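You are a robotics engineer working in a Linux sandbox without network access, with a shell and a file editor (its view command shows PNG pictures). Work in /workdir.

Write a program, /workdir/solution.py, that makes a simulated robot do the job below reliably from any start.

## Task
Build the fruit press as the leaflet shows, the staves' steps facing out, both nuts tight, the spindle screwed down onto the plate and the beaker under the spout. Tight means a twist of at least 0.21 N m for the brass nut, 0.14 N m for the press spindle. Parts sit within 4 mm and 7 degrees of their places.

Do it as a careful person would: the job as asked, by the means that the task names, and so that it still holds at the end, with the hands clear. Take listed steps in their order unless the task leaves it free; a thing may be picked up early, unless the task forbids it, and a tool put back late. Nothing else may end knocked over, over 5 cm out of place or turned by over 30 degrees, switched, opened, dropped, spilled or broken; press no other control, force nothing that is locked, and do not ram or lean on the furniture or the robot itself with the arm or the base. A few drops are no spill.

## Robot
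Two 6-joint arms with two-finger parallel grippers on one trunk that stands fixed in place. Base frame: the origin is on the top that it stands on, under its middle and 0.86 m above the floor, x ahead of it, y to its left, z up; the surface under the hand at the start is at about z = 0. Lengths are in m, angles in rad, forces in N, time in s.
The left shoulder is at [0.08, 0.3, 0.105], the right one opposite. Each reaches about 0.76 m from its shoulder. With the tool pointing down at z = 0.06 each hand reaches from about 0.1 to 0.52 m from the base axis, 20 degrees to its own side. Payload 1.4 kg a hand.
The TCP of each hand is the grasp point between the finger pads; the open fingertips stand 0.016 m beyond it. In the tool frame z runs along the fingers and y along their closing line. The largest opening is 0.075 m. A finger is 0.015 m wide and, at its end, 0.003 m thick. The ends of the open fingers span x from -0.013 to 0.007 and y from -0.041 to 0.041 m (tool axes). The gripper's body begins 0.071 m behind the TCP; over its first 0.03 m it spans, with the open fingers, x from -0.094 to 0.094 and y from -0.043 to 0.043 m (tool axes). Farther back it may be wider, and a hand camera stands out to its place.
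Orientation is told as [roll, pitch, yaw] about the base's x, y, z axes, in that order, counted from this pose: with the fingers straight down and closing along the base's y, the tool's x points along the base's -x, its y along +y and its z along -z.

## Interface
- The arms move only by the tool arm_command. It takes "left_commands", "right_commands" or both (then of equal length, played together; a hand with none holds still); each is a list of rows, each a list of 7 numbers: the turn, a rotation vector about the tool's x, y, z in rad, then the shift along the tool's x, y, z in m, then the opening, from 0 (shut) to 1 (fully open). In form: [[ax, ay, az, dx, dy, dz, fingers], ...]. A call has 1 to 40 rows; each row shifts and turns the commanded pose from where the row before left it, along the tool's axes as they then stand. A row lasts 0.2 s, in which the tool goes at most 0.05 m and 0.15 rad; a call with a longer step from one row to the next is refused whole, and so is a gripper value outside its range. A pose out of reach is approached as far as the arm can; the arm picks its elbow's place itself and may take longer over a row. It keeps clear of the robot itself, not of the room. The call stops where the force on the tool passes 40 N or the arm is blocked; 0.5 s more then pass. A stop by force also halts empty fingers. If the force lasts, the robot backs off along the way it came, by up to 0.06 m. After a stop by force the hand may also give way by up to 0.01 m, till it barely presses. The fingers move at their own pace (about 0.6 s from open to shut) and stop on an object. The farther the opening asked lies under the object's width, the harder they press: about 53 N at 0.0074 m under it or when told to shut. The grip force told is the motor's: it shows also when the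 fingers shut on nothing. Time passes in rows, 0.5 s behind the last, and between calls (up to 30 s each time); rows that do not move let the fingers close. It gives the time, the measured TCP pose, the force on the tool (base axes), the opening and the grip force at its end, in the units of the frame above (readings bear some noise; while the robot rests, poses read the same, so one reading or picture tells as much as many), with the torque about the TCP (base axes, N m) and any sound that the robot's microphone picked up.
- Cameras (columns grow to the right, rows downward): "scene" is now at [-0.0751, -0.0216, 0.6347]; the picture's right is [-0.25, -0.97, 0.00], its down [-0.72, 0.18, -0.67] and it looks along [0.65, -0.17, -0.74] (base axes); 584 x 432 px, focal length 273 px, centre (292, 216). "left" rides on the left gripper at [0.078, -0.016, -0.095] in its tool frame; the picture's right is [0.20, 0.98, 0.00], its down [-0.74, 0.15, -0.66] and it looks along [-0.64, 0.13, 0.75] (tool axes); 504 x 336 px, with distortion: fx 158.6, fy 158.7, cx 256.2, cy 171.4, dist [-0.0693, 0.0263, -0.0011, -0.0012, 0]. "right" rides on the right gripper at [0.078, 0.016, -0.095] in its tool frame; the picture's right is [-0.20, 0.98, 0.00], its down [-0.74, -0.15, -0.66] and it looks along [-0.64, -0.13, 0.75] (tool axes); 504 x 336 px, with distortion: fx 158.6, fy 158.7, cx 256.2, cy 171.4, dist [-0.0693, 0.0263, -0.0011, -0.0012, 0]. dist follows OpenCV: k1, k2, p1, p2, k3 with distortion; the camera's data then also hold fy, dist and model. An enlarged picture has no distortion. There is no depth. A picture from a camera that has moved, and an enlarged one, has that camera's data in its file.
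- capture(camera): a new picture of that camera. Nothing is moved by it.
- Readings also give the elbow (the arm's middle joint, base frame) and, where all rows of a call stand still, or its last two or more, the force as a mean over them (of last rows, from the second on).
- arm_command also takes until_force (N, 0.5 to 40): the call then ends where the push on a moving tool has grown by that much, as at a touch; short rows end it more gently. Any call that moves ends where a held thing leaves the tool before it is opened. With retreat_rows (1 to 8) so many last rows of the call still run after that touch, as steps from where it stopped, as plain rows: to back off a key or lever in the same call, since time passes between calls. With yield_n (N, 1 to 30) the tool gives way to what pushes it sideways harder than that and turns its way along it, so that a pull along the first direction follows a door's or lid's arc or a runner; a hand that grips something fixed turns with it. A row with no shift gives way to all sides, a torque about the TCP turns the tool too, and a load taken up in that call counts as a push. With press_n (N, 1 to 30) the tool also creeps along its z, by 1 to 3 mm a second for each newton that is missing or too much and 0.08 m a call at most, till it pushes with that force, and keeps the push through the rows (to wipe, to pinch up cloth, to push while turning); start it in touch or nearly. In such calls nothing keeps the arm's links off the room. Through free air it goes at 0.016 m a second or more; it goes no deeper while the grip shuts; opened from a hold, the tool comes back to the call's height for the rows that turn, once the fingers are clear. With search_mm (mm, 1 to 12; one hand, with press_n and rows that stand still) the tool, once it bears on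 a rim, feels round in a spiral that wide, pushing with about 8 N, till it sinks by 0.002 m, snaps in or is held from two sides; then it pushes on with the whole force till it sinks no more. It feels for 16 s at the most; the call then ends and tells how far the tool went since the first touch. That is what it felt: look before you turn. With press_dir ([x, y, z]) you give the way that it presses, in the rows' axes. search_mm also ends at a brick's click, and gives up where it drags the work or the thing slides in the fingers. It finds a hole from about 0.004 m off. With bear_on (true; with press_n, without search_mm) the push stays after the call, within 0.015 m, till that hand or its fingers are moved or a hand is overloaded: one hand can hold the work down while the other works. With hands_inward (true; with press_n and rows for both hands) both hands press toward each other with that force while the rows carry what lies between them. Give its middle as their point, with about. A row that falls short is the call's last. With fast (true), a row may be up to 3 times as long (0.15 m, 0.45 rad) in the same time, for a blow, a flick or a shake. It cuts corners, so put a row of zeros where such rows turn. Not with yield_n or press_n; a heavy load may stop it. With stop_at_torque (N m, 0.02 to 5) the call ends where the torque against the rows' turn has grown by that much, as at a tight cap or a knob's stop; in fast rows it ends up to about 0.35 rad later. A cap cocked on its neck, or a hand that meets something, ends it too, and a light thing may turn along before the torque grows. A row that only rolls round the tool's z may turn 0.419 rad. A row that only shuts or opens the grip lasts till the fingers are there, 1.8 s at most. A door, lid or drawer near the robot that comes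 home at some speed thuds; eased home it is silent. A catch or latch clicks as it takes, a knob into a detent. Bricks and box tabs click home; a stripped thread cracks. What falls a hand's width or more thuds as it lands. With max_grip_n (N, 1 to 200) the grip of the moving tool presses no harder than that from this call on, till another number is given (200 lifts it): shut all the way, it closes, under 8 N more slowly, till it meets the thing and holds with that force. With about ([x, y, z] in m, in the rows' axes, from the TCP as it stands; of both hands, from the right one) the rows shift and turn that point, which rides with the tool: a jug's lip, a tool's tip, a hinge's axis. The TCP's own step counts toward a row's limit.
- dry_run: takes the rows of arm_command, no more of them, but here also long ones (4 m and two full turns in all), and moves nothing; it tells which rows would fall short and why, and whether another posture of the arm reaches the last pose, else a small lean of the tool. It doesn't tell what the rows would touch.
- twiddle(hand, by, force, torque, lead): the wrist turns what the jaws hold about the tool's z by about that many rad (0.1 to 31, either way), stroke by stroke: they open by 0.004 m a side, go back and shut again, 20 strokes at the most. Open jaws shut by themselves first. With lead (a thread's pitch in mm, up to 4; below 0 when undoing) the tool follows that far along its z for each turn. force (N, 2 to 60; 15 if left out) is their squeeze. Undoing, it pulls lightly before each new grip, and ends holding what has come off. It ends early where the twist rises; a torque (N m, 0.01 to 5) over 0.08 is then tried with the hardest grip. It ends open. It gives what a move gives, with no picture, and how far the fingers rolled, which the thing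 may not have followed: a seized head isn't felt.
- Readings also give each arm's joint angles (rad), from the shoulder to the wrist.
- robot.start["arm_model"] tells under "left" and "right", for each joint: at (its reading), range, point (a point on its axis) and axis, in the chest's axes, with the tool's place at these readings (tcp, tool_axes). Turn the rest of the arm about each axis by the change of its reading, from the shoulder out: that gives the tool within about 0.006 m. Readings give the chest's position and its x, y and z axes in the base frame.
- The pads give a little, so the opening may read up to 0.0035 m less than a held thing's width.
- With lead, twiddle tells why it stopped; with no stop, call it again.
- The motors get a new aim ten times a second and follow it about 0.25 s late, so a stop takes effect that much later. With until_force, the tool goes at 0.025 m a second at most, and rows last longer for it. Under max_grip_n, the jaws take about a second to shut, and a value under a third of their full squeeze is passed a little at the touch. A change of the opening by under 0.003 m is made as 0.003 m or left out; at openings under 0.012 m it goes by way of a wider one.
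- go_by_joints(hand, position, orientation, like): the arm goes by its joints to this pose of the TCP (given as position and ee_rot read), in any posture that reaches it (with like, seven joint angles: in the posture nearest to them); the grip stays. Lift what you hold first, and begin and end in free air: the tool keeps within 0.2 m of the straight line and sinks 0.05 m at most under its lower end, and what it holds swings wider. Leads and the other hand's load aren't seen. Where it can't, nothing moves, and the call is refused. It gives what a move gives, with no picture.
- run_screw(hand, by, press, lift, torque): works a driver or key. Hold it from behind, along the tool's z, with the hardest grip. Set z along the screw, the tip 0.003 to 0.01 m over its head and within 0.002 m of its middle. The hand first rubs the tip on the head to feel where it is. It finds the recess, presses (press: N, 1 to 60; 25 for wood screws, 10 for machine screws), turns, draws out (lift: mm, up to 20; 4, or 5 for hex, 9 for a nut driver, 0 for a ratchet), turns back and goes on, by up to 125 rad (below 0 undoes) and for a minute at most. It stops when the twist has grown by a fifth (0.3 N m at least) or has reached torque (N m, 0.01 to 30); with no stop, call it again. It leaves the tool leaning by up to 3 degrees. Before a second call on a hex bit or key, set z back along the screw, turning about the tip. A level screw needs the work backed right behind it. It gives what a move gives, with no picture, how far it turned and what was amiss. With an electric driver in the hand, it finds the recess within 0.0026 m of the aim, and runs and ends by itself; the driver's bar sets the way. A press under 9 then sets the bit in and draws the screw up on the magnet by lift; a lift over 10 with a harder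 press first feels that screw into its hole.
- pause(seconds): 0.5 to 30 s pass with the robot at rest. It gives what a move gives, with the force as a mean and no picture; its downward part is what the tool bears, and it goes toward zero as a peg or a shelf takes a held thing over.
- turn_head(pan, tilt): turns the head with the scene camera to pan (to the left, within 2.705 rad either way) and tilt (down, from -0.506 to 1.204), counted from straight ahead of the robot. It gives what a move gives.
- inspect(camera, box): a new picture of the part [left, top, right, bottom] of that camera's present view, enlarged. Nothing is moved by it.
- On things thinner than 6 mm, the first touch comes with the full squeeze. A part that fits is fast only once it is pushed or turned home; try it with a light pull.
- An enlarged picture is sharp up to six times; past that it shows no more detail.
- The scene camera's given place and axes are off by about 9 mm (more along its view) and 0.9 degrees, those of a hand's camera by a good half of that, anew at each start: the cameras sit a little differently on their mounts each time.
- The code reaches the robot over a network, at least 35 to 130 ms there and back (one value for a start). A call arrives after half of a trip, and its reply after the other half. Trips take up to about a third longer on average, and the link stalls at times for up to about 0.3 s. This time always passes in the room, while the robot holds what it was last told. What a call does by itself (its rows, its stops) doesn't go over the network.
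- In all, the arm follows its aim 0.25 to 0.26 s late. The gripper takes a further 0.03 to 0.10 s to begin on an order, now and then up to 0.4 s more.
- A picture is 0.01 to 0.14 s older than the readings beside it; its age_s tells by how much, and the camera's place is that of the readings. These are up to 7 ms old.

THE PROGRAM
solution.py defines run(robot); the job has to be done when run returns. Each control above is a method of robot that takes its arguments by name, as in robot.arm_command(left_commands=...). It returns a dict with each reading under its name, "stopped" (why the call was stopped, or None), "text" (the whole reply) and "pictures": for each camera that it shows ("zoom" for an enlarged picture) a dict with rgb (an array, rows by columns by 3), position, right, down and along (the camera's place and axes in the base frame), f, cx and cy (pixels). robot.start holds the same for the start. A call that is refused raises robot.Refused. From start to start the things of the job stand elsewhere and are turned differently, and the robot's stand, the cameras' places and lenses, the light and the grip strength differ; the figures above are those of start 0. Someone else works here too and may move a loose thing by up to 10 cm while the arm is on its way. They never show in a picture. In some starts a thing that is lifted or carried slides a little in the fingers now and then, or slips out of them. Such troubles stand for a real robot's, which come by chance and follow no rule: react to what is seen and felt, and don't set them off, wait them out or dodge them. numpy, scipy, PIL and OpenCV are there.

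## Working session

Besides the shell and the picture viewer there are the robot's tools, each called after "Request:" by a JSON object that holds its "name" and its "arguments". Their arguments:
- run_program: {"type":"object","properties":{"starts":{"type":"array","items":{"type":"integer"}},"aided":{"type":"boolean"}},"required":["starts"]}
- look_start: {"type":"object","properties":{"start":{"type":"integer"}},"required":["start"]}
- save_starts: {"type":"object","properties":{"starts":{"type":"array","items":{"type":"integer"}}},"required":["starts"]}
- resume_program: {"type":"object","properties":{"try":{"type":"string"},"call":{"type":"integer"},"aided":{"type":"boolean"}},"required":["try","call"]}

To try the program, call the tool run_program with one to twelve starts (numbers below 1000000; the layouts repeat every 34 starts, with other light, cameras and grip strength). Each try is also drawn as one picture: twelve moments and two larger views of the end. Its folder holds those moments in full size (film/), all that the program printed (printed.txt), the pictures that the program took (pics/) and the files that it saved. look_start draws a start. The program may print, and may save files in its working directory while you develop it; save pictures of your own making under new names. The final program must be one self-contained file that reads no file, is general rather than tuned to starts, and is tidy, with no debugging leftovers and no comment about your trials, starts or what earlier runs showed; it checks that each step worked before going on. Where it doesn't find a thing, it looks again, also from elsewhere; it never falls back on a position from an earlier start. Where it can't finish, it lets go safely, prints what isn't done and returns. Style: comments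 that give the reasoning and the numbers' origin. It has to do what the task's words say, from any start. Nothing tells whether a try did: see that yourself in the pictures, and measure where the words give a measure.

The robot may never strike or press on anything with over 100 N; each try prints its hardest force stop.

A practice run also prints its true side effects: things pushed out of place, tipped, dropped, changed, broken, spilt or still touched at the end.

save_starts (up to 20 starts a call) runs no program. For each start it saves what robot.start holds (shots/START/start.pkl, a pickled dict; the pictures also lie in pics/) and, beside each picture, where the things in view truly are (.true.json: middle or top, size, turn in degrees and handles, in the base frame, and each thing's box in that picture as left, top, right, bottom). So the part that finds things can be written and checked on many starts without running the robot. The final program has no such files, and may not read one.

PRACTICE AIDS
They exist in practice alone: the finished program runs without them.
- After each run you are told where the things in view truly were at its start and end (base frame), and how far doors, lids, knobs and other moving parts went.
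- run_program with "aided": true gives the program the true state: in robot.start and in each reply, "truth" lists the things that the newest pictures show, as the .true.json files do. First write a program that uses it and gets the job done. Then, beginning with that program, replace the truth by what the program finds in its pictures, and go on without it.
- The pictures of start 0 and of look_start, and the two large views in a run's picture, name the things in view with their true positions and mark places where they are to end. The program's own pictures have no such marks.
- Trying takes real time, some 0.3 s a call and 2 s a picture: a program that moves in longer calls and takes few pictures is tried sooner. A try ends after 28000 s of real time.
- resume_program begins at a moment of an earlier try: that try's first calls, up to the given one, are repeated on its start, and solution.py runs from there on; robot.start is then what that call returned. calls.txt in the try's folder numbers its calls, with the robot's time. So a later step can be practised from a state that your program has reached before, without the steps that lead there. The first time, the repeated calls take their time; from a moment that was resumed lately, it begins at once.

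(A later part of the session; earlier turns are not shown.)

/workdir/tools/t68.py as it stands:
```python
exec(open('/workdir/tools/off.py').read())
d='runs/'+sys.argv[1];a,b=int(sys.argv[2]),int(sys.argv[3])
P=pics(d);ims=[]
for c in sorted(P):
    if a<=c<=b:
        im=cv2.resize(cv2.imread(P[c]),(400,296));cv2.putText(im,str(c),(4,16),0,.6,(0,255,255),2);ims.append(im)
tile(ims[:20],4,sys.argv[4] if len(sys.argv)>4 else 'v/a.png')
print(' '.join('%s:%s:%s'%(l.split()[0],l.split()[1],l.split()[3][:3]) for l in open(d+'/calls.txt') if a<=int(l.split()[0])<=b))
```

View /workdir/v/a.png

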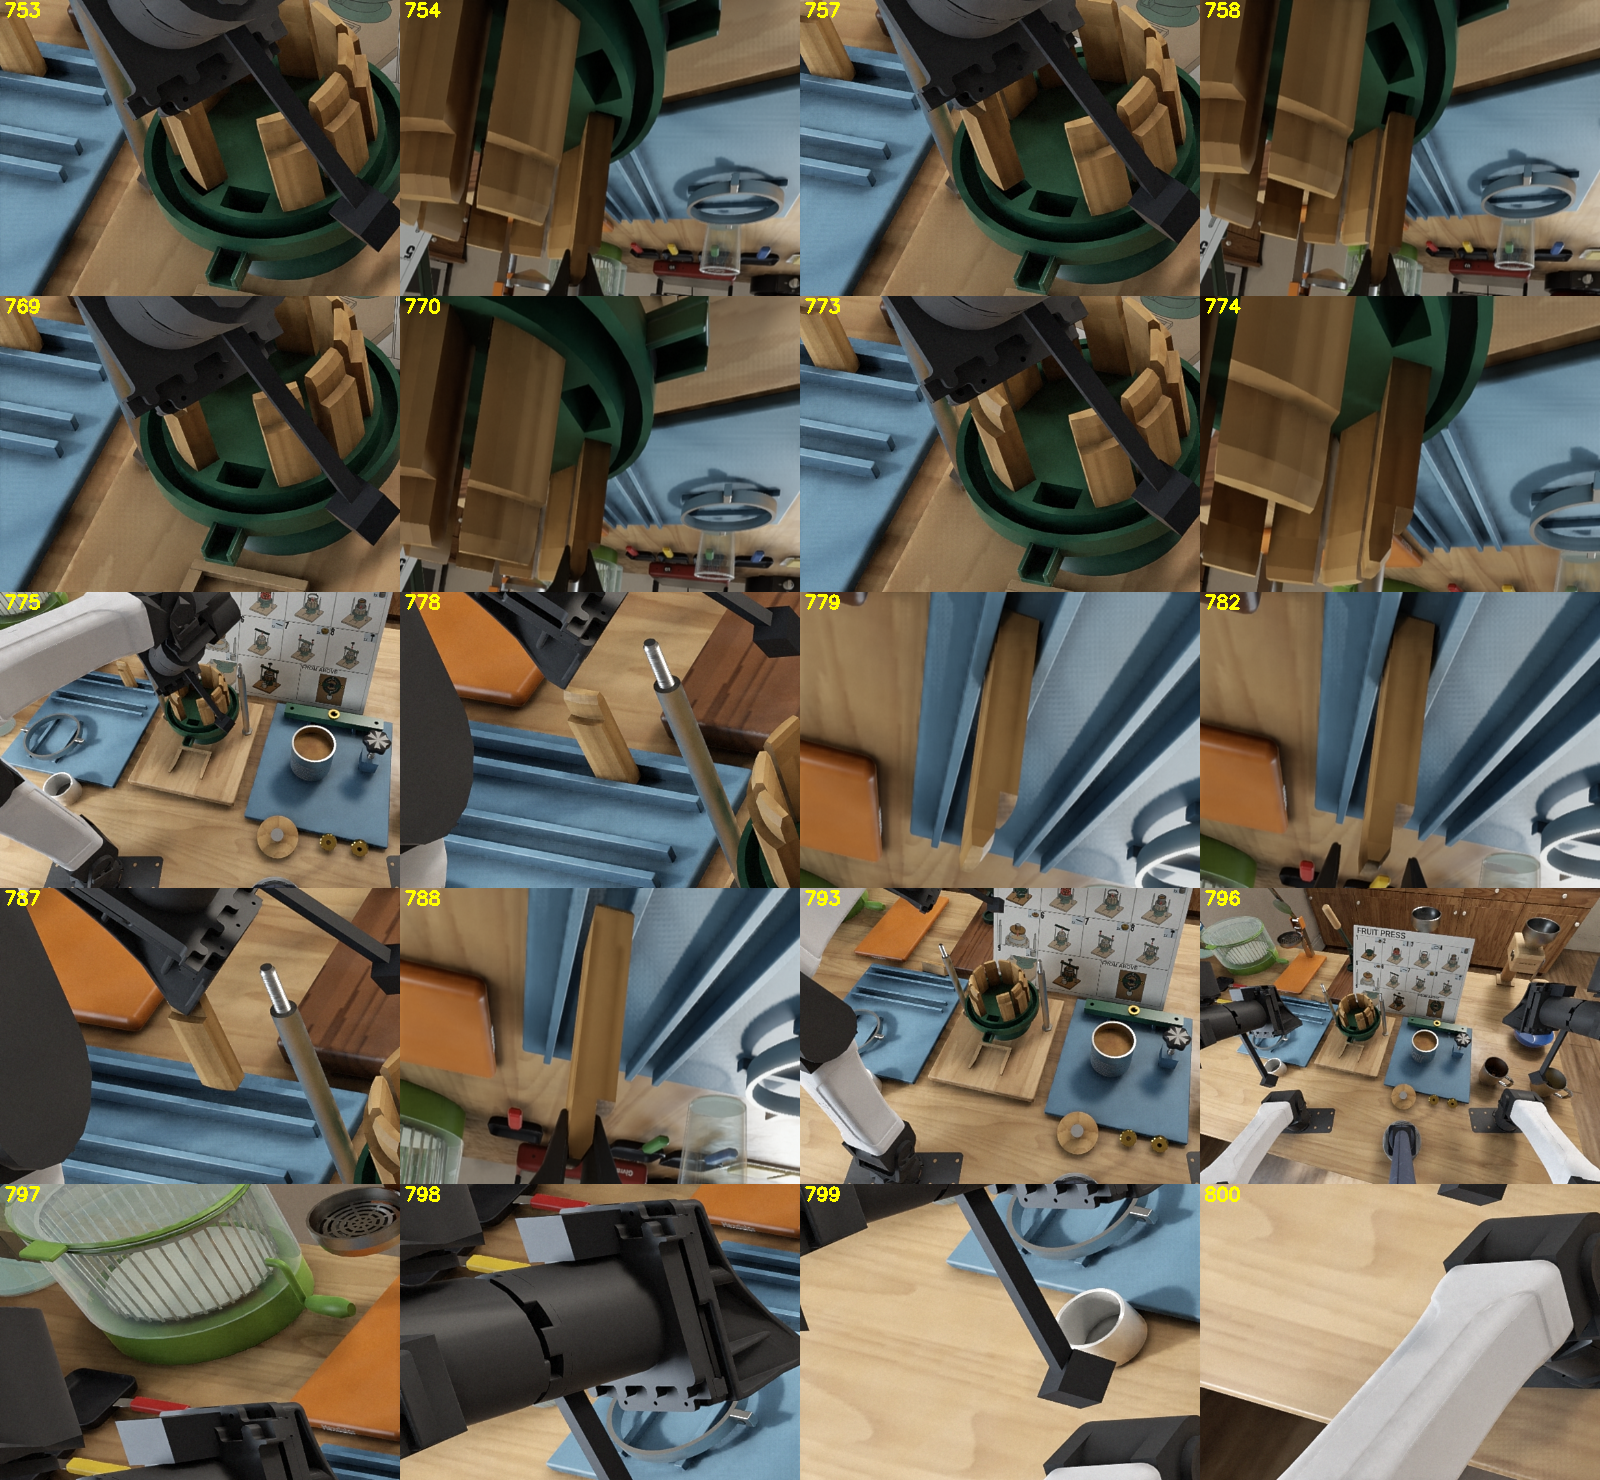

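View /workdir/v/b.png

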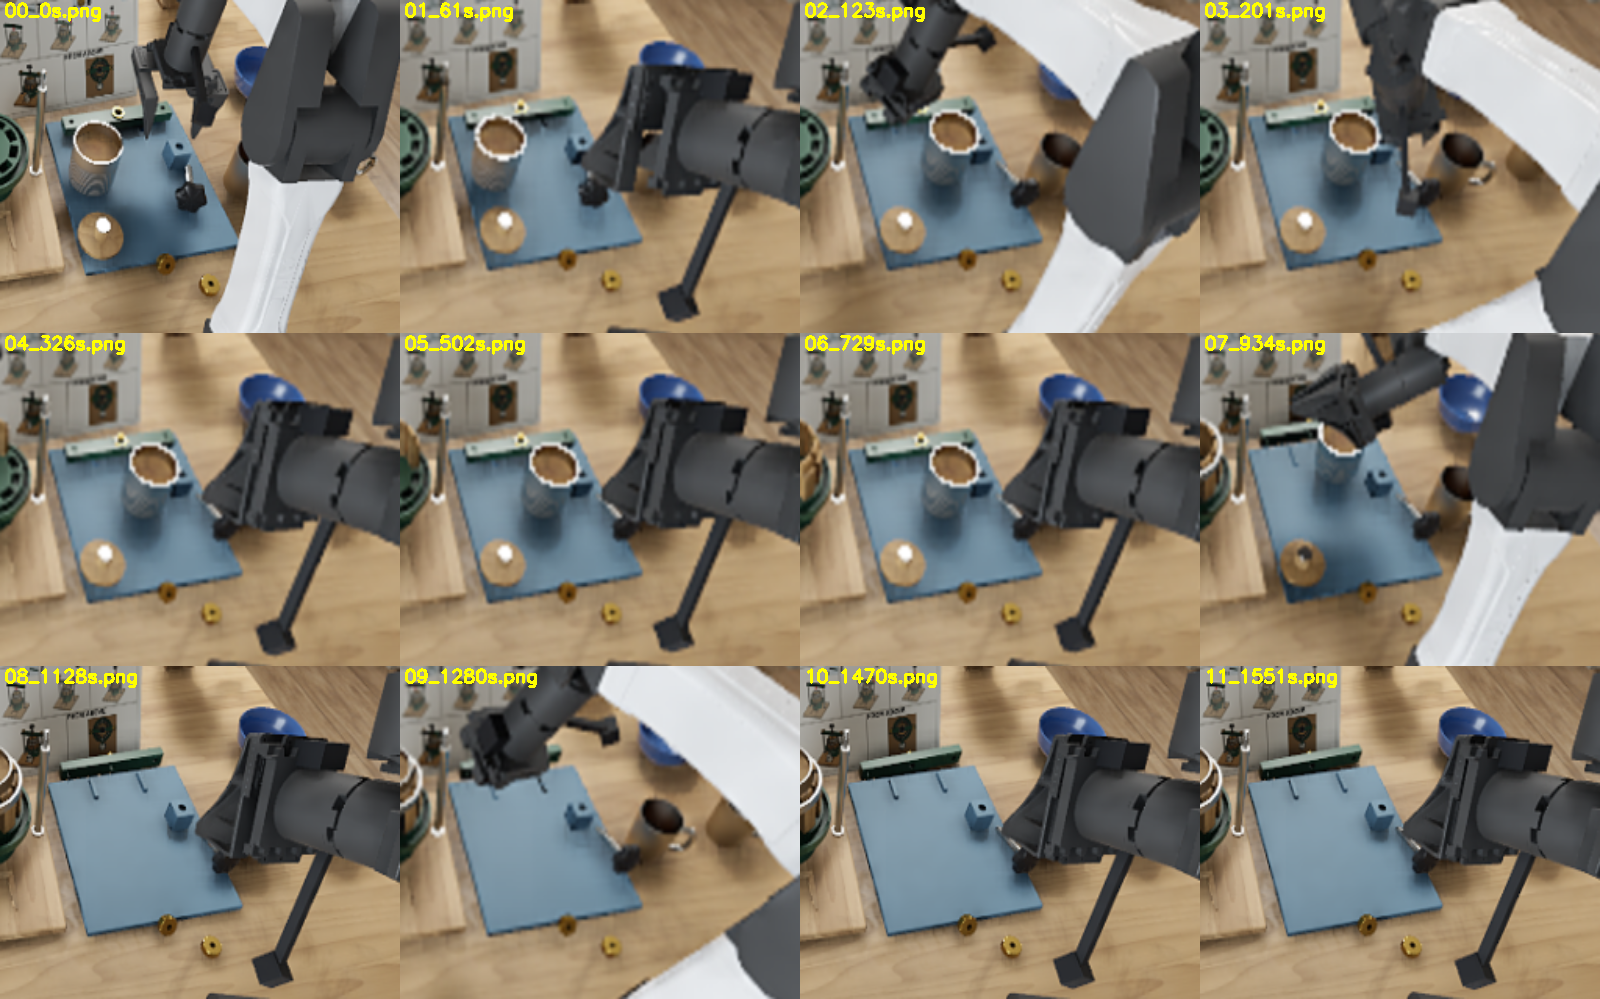

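```bash
cd /workdir && awk '$2>=880 && $2<=945' runs/024_start223/calls.txt | awk '{printf "%s:%s:%s ",$1,$2,substr($4,1,3)}'; a=$(awk '$2>=905{print $1; exit}' runs/024_start223/calls.txt); echo; python tools/t68.py 024_start223 $a $((a+50)) v/a.png >/dev/null
```

```text
836:881.0:arm 837:881.1:ins 838:881.2:ins 839:882.7:go_ 840:884.5:arm 841:884.6:ins 842:884.7:ins 843:884.8:ins 844:885.0:ins 845:886.0:go_ 846:888.0:arm 847:888.1:ins 848:888.2:ins 849:889.6:go_ 850:891.4:arm 851:891.5:ins 852:891.6:ins 853:893.1:go_ 854:895.8:arm 855:895.9:ins 856:896.0:ins 857:896.1:ins 858:896.2:ins 859:896.3:ins 860:896.5:ins 861:898.5:go_ 862:902.2:arm 863:902.3:ins 864:902.4:ins 865:904.1:go_ 866:907.0:arm 867:907.1:ins 868:907.2:ins 869:908.8:go_ 870:912.2:arm 871:912.3:ins 872:912.4:ins 873:913.6:go_ 874:916.5:arm 875:916.6:ins 876:916.7:ins 877:916.8:ins 878:916.9:ins 879:917.0:ins 880:917.2:ins 881:919.2:go_ 882:921.0:arm 883:921.1:ins 884:921.2:ins 885:922.5:go_ 886:926.9:arm 887:927.0:ins 888:927.1:ins 889:927.2:ins 890:927.4:ins 891:929.2:go_ 892:933.6:arm 893:933.8:ins 894:933.9:ins 895:935.5:go_ 896:941.7:arm 897:941.8:ins 898:941.9:ins 899:942.1:ins 900:942.2:ins 901:943.2:go_ 
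```

View /workdir/v/a.png

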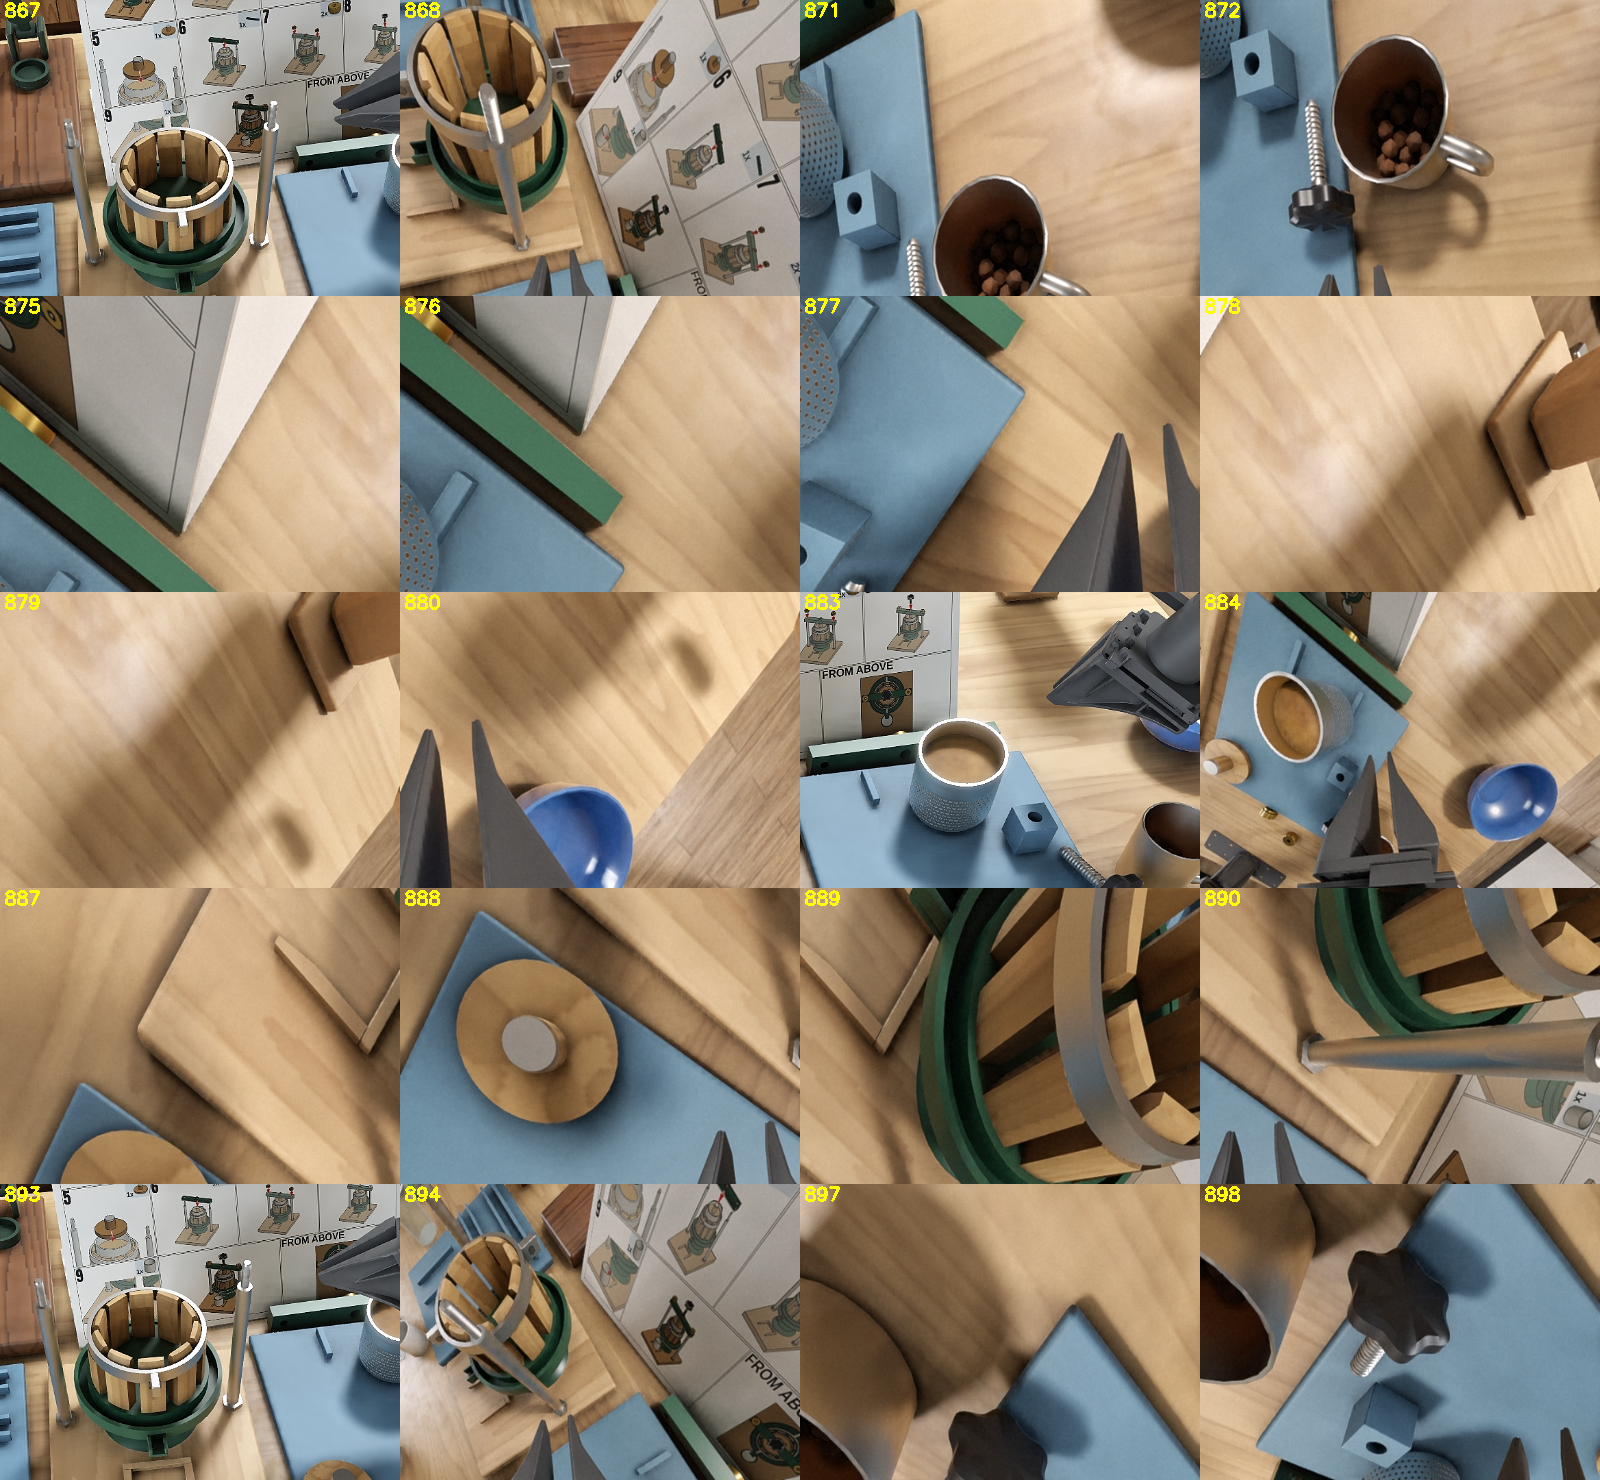

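```bash
cd /workdir && python tools/t68.py 024_start223 768 790 v/a.png; python tools/t68.py 024_start223 1197 1290 v/b.png | tr ' ' '\n' | grep -v dry | tr '\n' ' '
```

```text
768:815.8:go_ 769:819.0:arm 770:819.9:go_ 771:822.3:arm 772:822.4:ins 773:822.5:ins 774:823.5:arm 775:824.5:arm 776:824.6:ins 777:825.5:arm 778:826.5:arm 779:827.9:arm 780:828.0:ins 781:828.1:ins 782:829.1:go_ 783:832.8:arm 784:834.1:pau 785:835.3:arm 786:835.4:ins 787:835.6:ins 788:836.6:go_ 789:839.2:arm 790:839.3:cap
1197:1196.1:arm 1198:1196.9:arm 1199:1197.7:arm 1200:1198.5:arm 1201:1199.3:arm 1202:1200.2:arm 1203:1201.0:arm 1204:1201.8:arm 1205:1203.0:arm 1206:1204.3:pau 1207:1205.5:arm 1208:1207.2:arm 1209:1207.3:ins 1210:1208.2:go_ 1211:1213.3:arm 1212:1213.4:cap 1213:1214.3:go_ 1214:1218.1:arm 1215:1218.2:ins 1216:1218.3:ins 1217:1218.9:ins 1218:1219.0:ins 1219:1219.1:ins 1220:1219.2:ins 1221:1219.3:ins 1222:1219.5:ins 1223:1219.6:ins 1224:1219.7:ins 1225:1219.8:ins 1226:1219.9:ins 1227:1220.0:ins 1228:1220.1:ins 1229:1220.2:ins 1230:1220.4:ins 1231:1220.5:ins 1232:1220.6:ins 1233:1220.7:ins 1234:1220.8:ins 1235:1220.9:ins 1236:1221.0:ins 1237:1225.2:go_ 1238:1226.8:arm 1239:1226.9:ins 1240:1227.0:ins 1241:1228.5:go_ 1242:1230.0:arm 1243:1230.1:ins 1244:1230.2:ins 1245:1230.3:ins 1246:1230.4:ins 1247:1232.0:go_ 1248:1233.9:arm 1249:1234.0:ins 1250:1234.1:ins 1251:1235.5:go_ 1252:1237.2:arm 1253:1237.3:ins 1254:1238.7:go_ 1255:1241.2:arm 1256:1241.3:ins 1257:1241.4:ins 1258:1241.5:ins 1259:1241.6:ins 1260:1243.2:go_ 1261:1245.8:arm 1262:1246.0:ins 1263:1246.1:ins 1264:1246.2:ins 1265:1246.3:ins 1266:1247.7:go_ 1267:1250.2:arm 1268:1250.3:ins 1269:1250.4:ins 1270:1250.5:ins 1271:1250.6:ins 1272:1252.3:go_ 1273:1255.0:arm 1274:1255.1:ins 1275:1255.2:ins 1276:1256.6:go_ 1277:1259.9:arm 1278:1260.0:ins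 1279:1260.1:ins 1280:1261.3:go_ 1281:1268.0:arm 1282:1268.1:ins 1283:1268.2:ins 1284:1269.8:go_ 1285:1275.0:arm 1286:1275.1:ins 1287:1275.2:ins 1288:1275.3:ins 1289:1275.5:ins 1290:1276.8:go_ 
```

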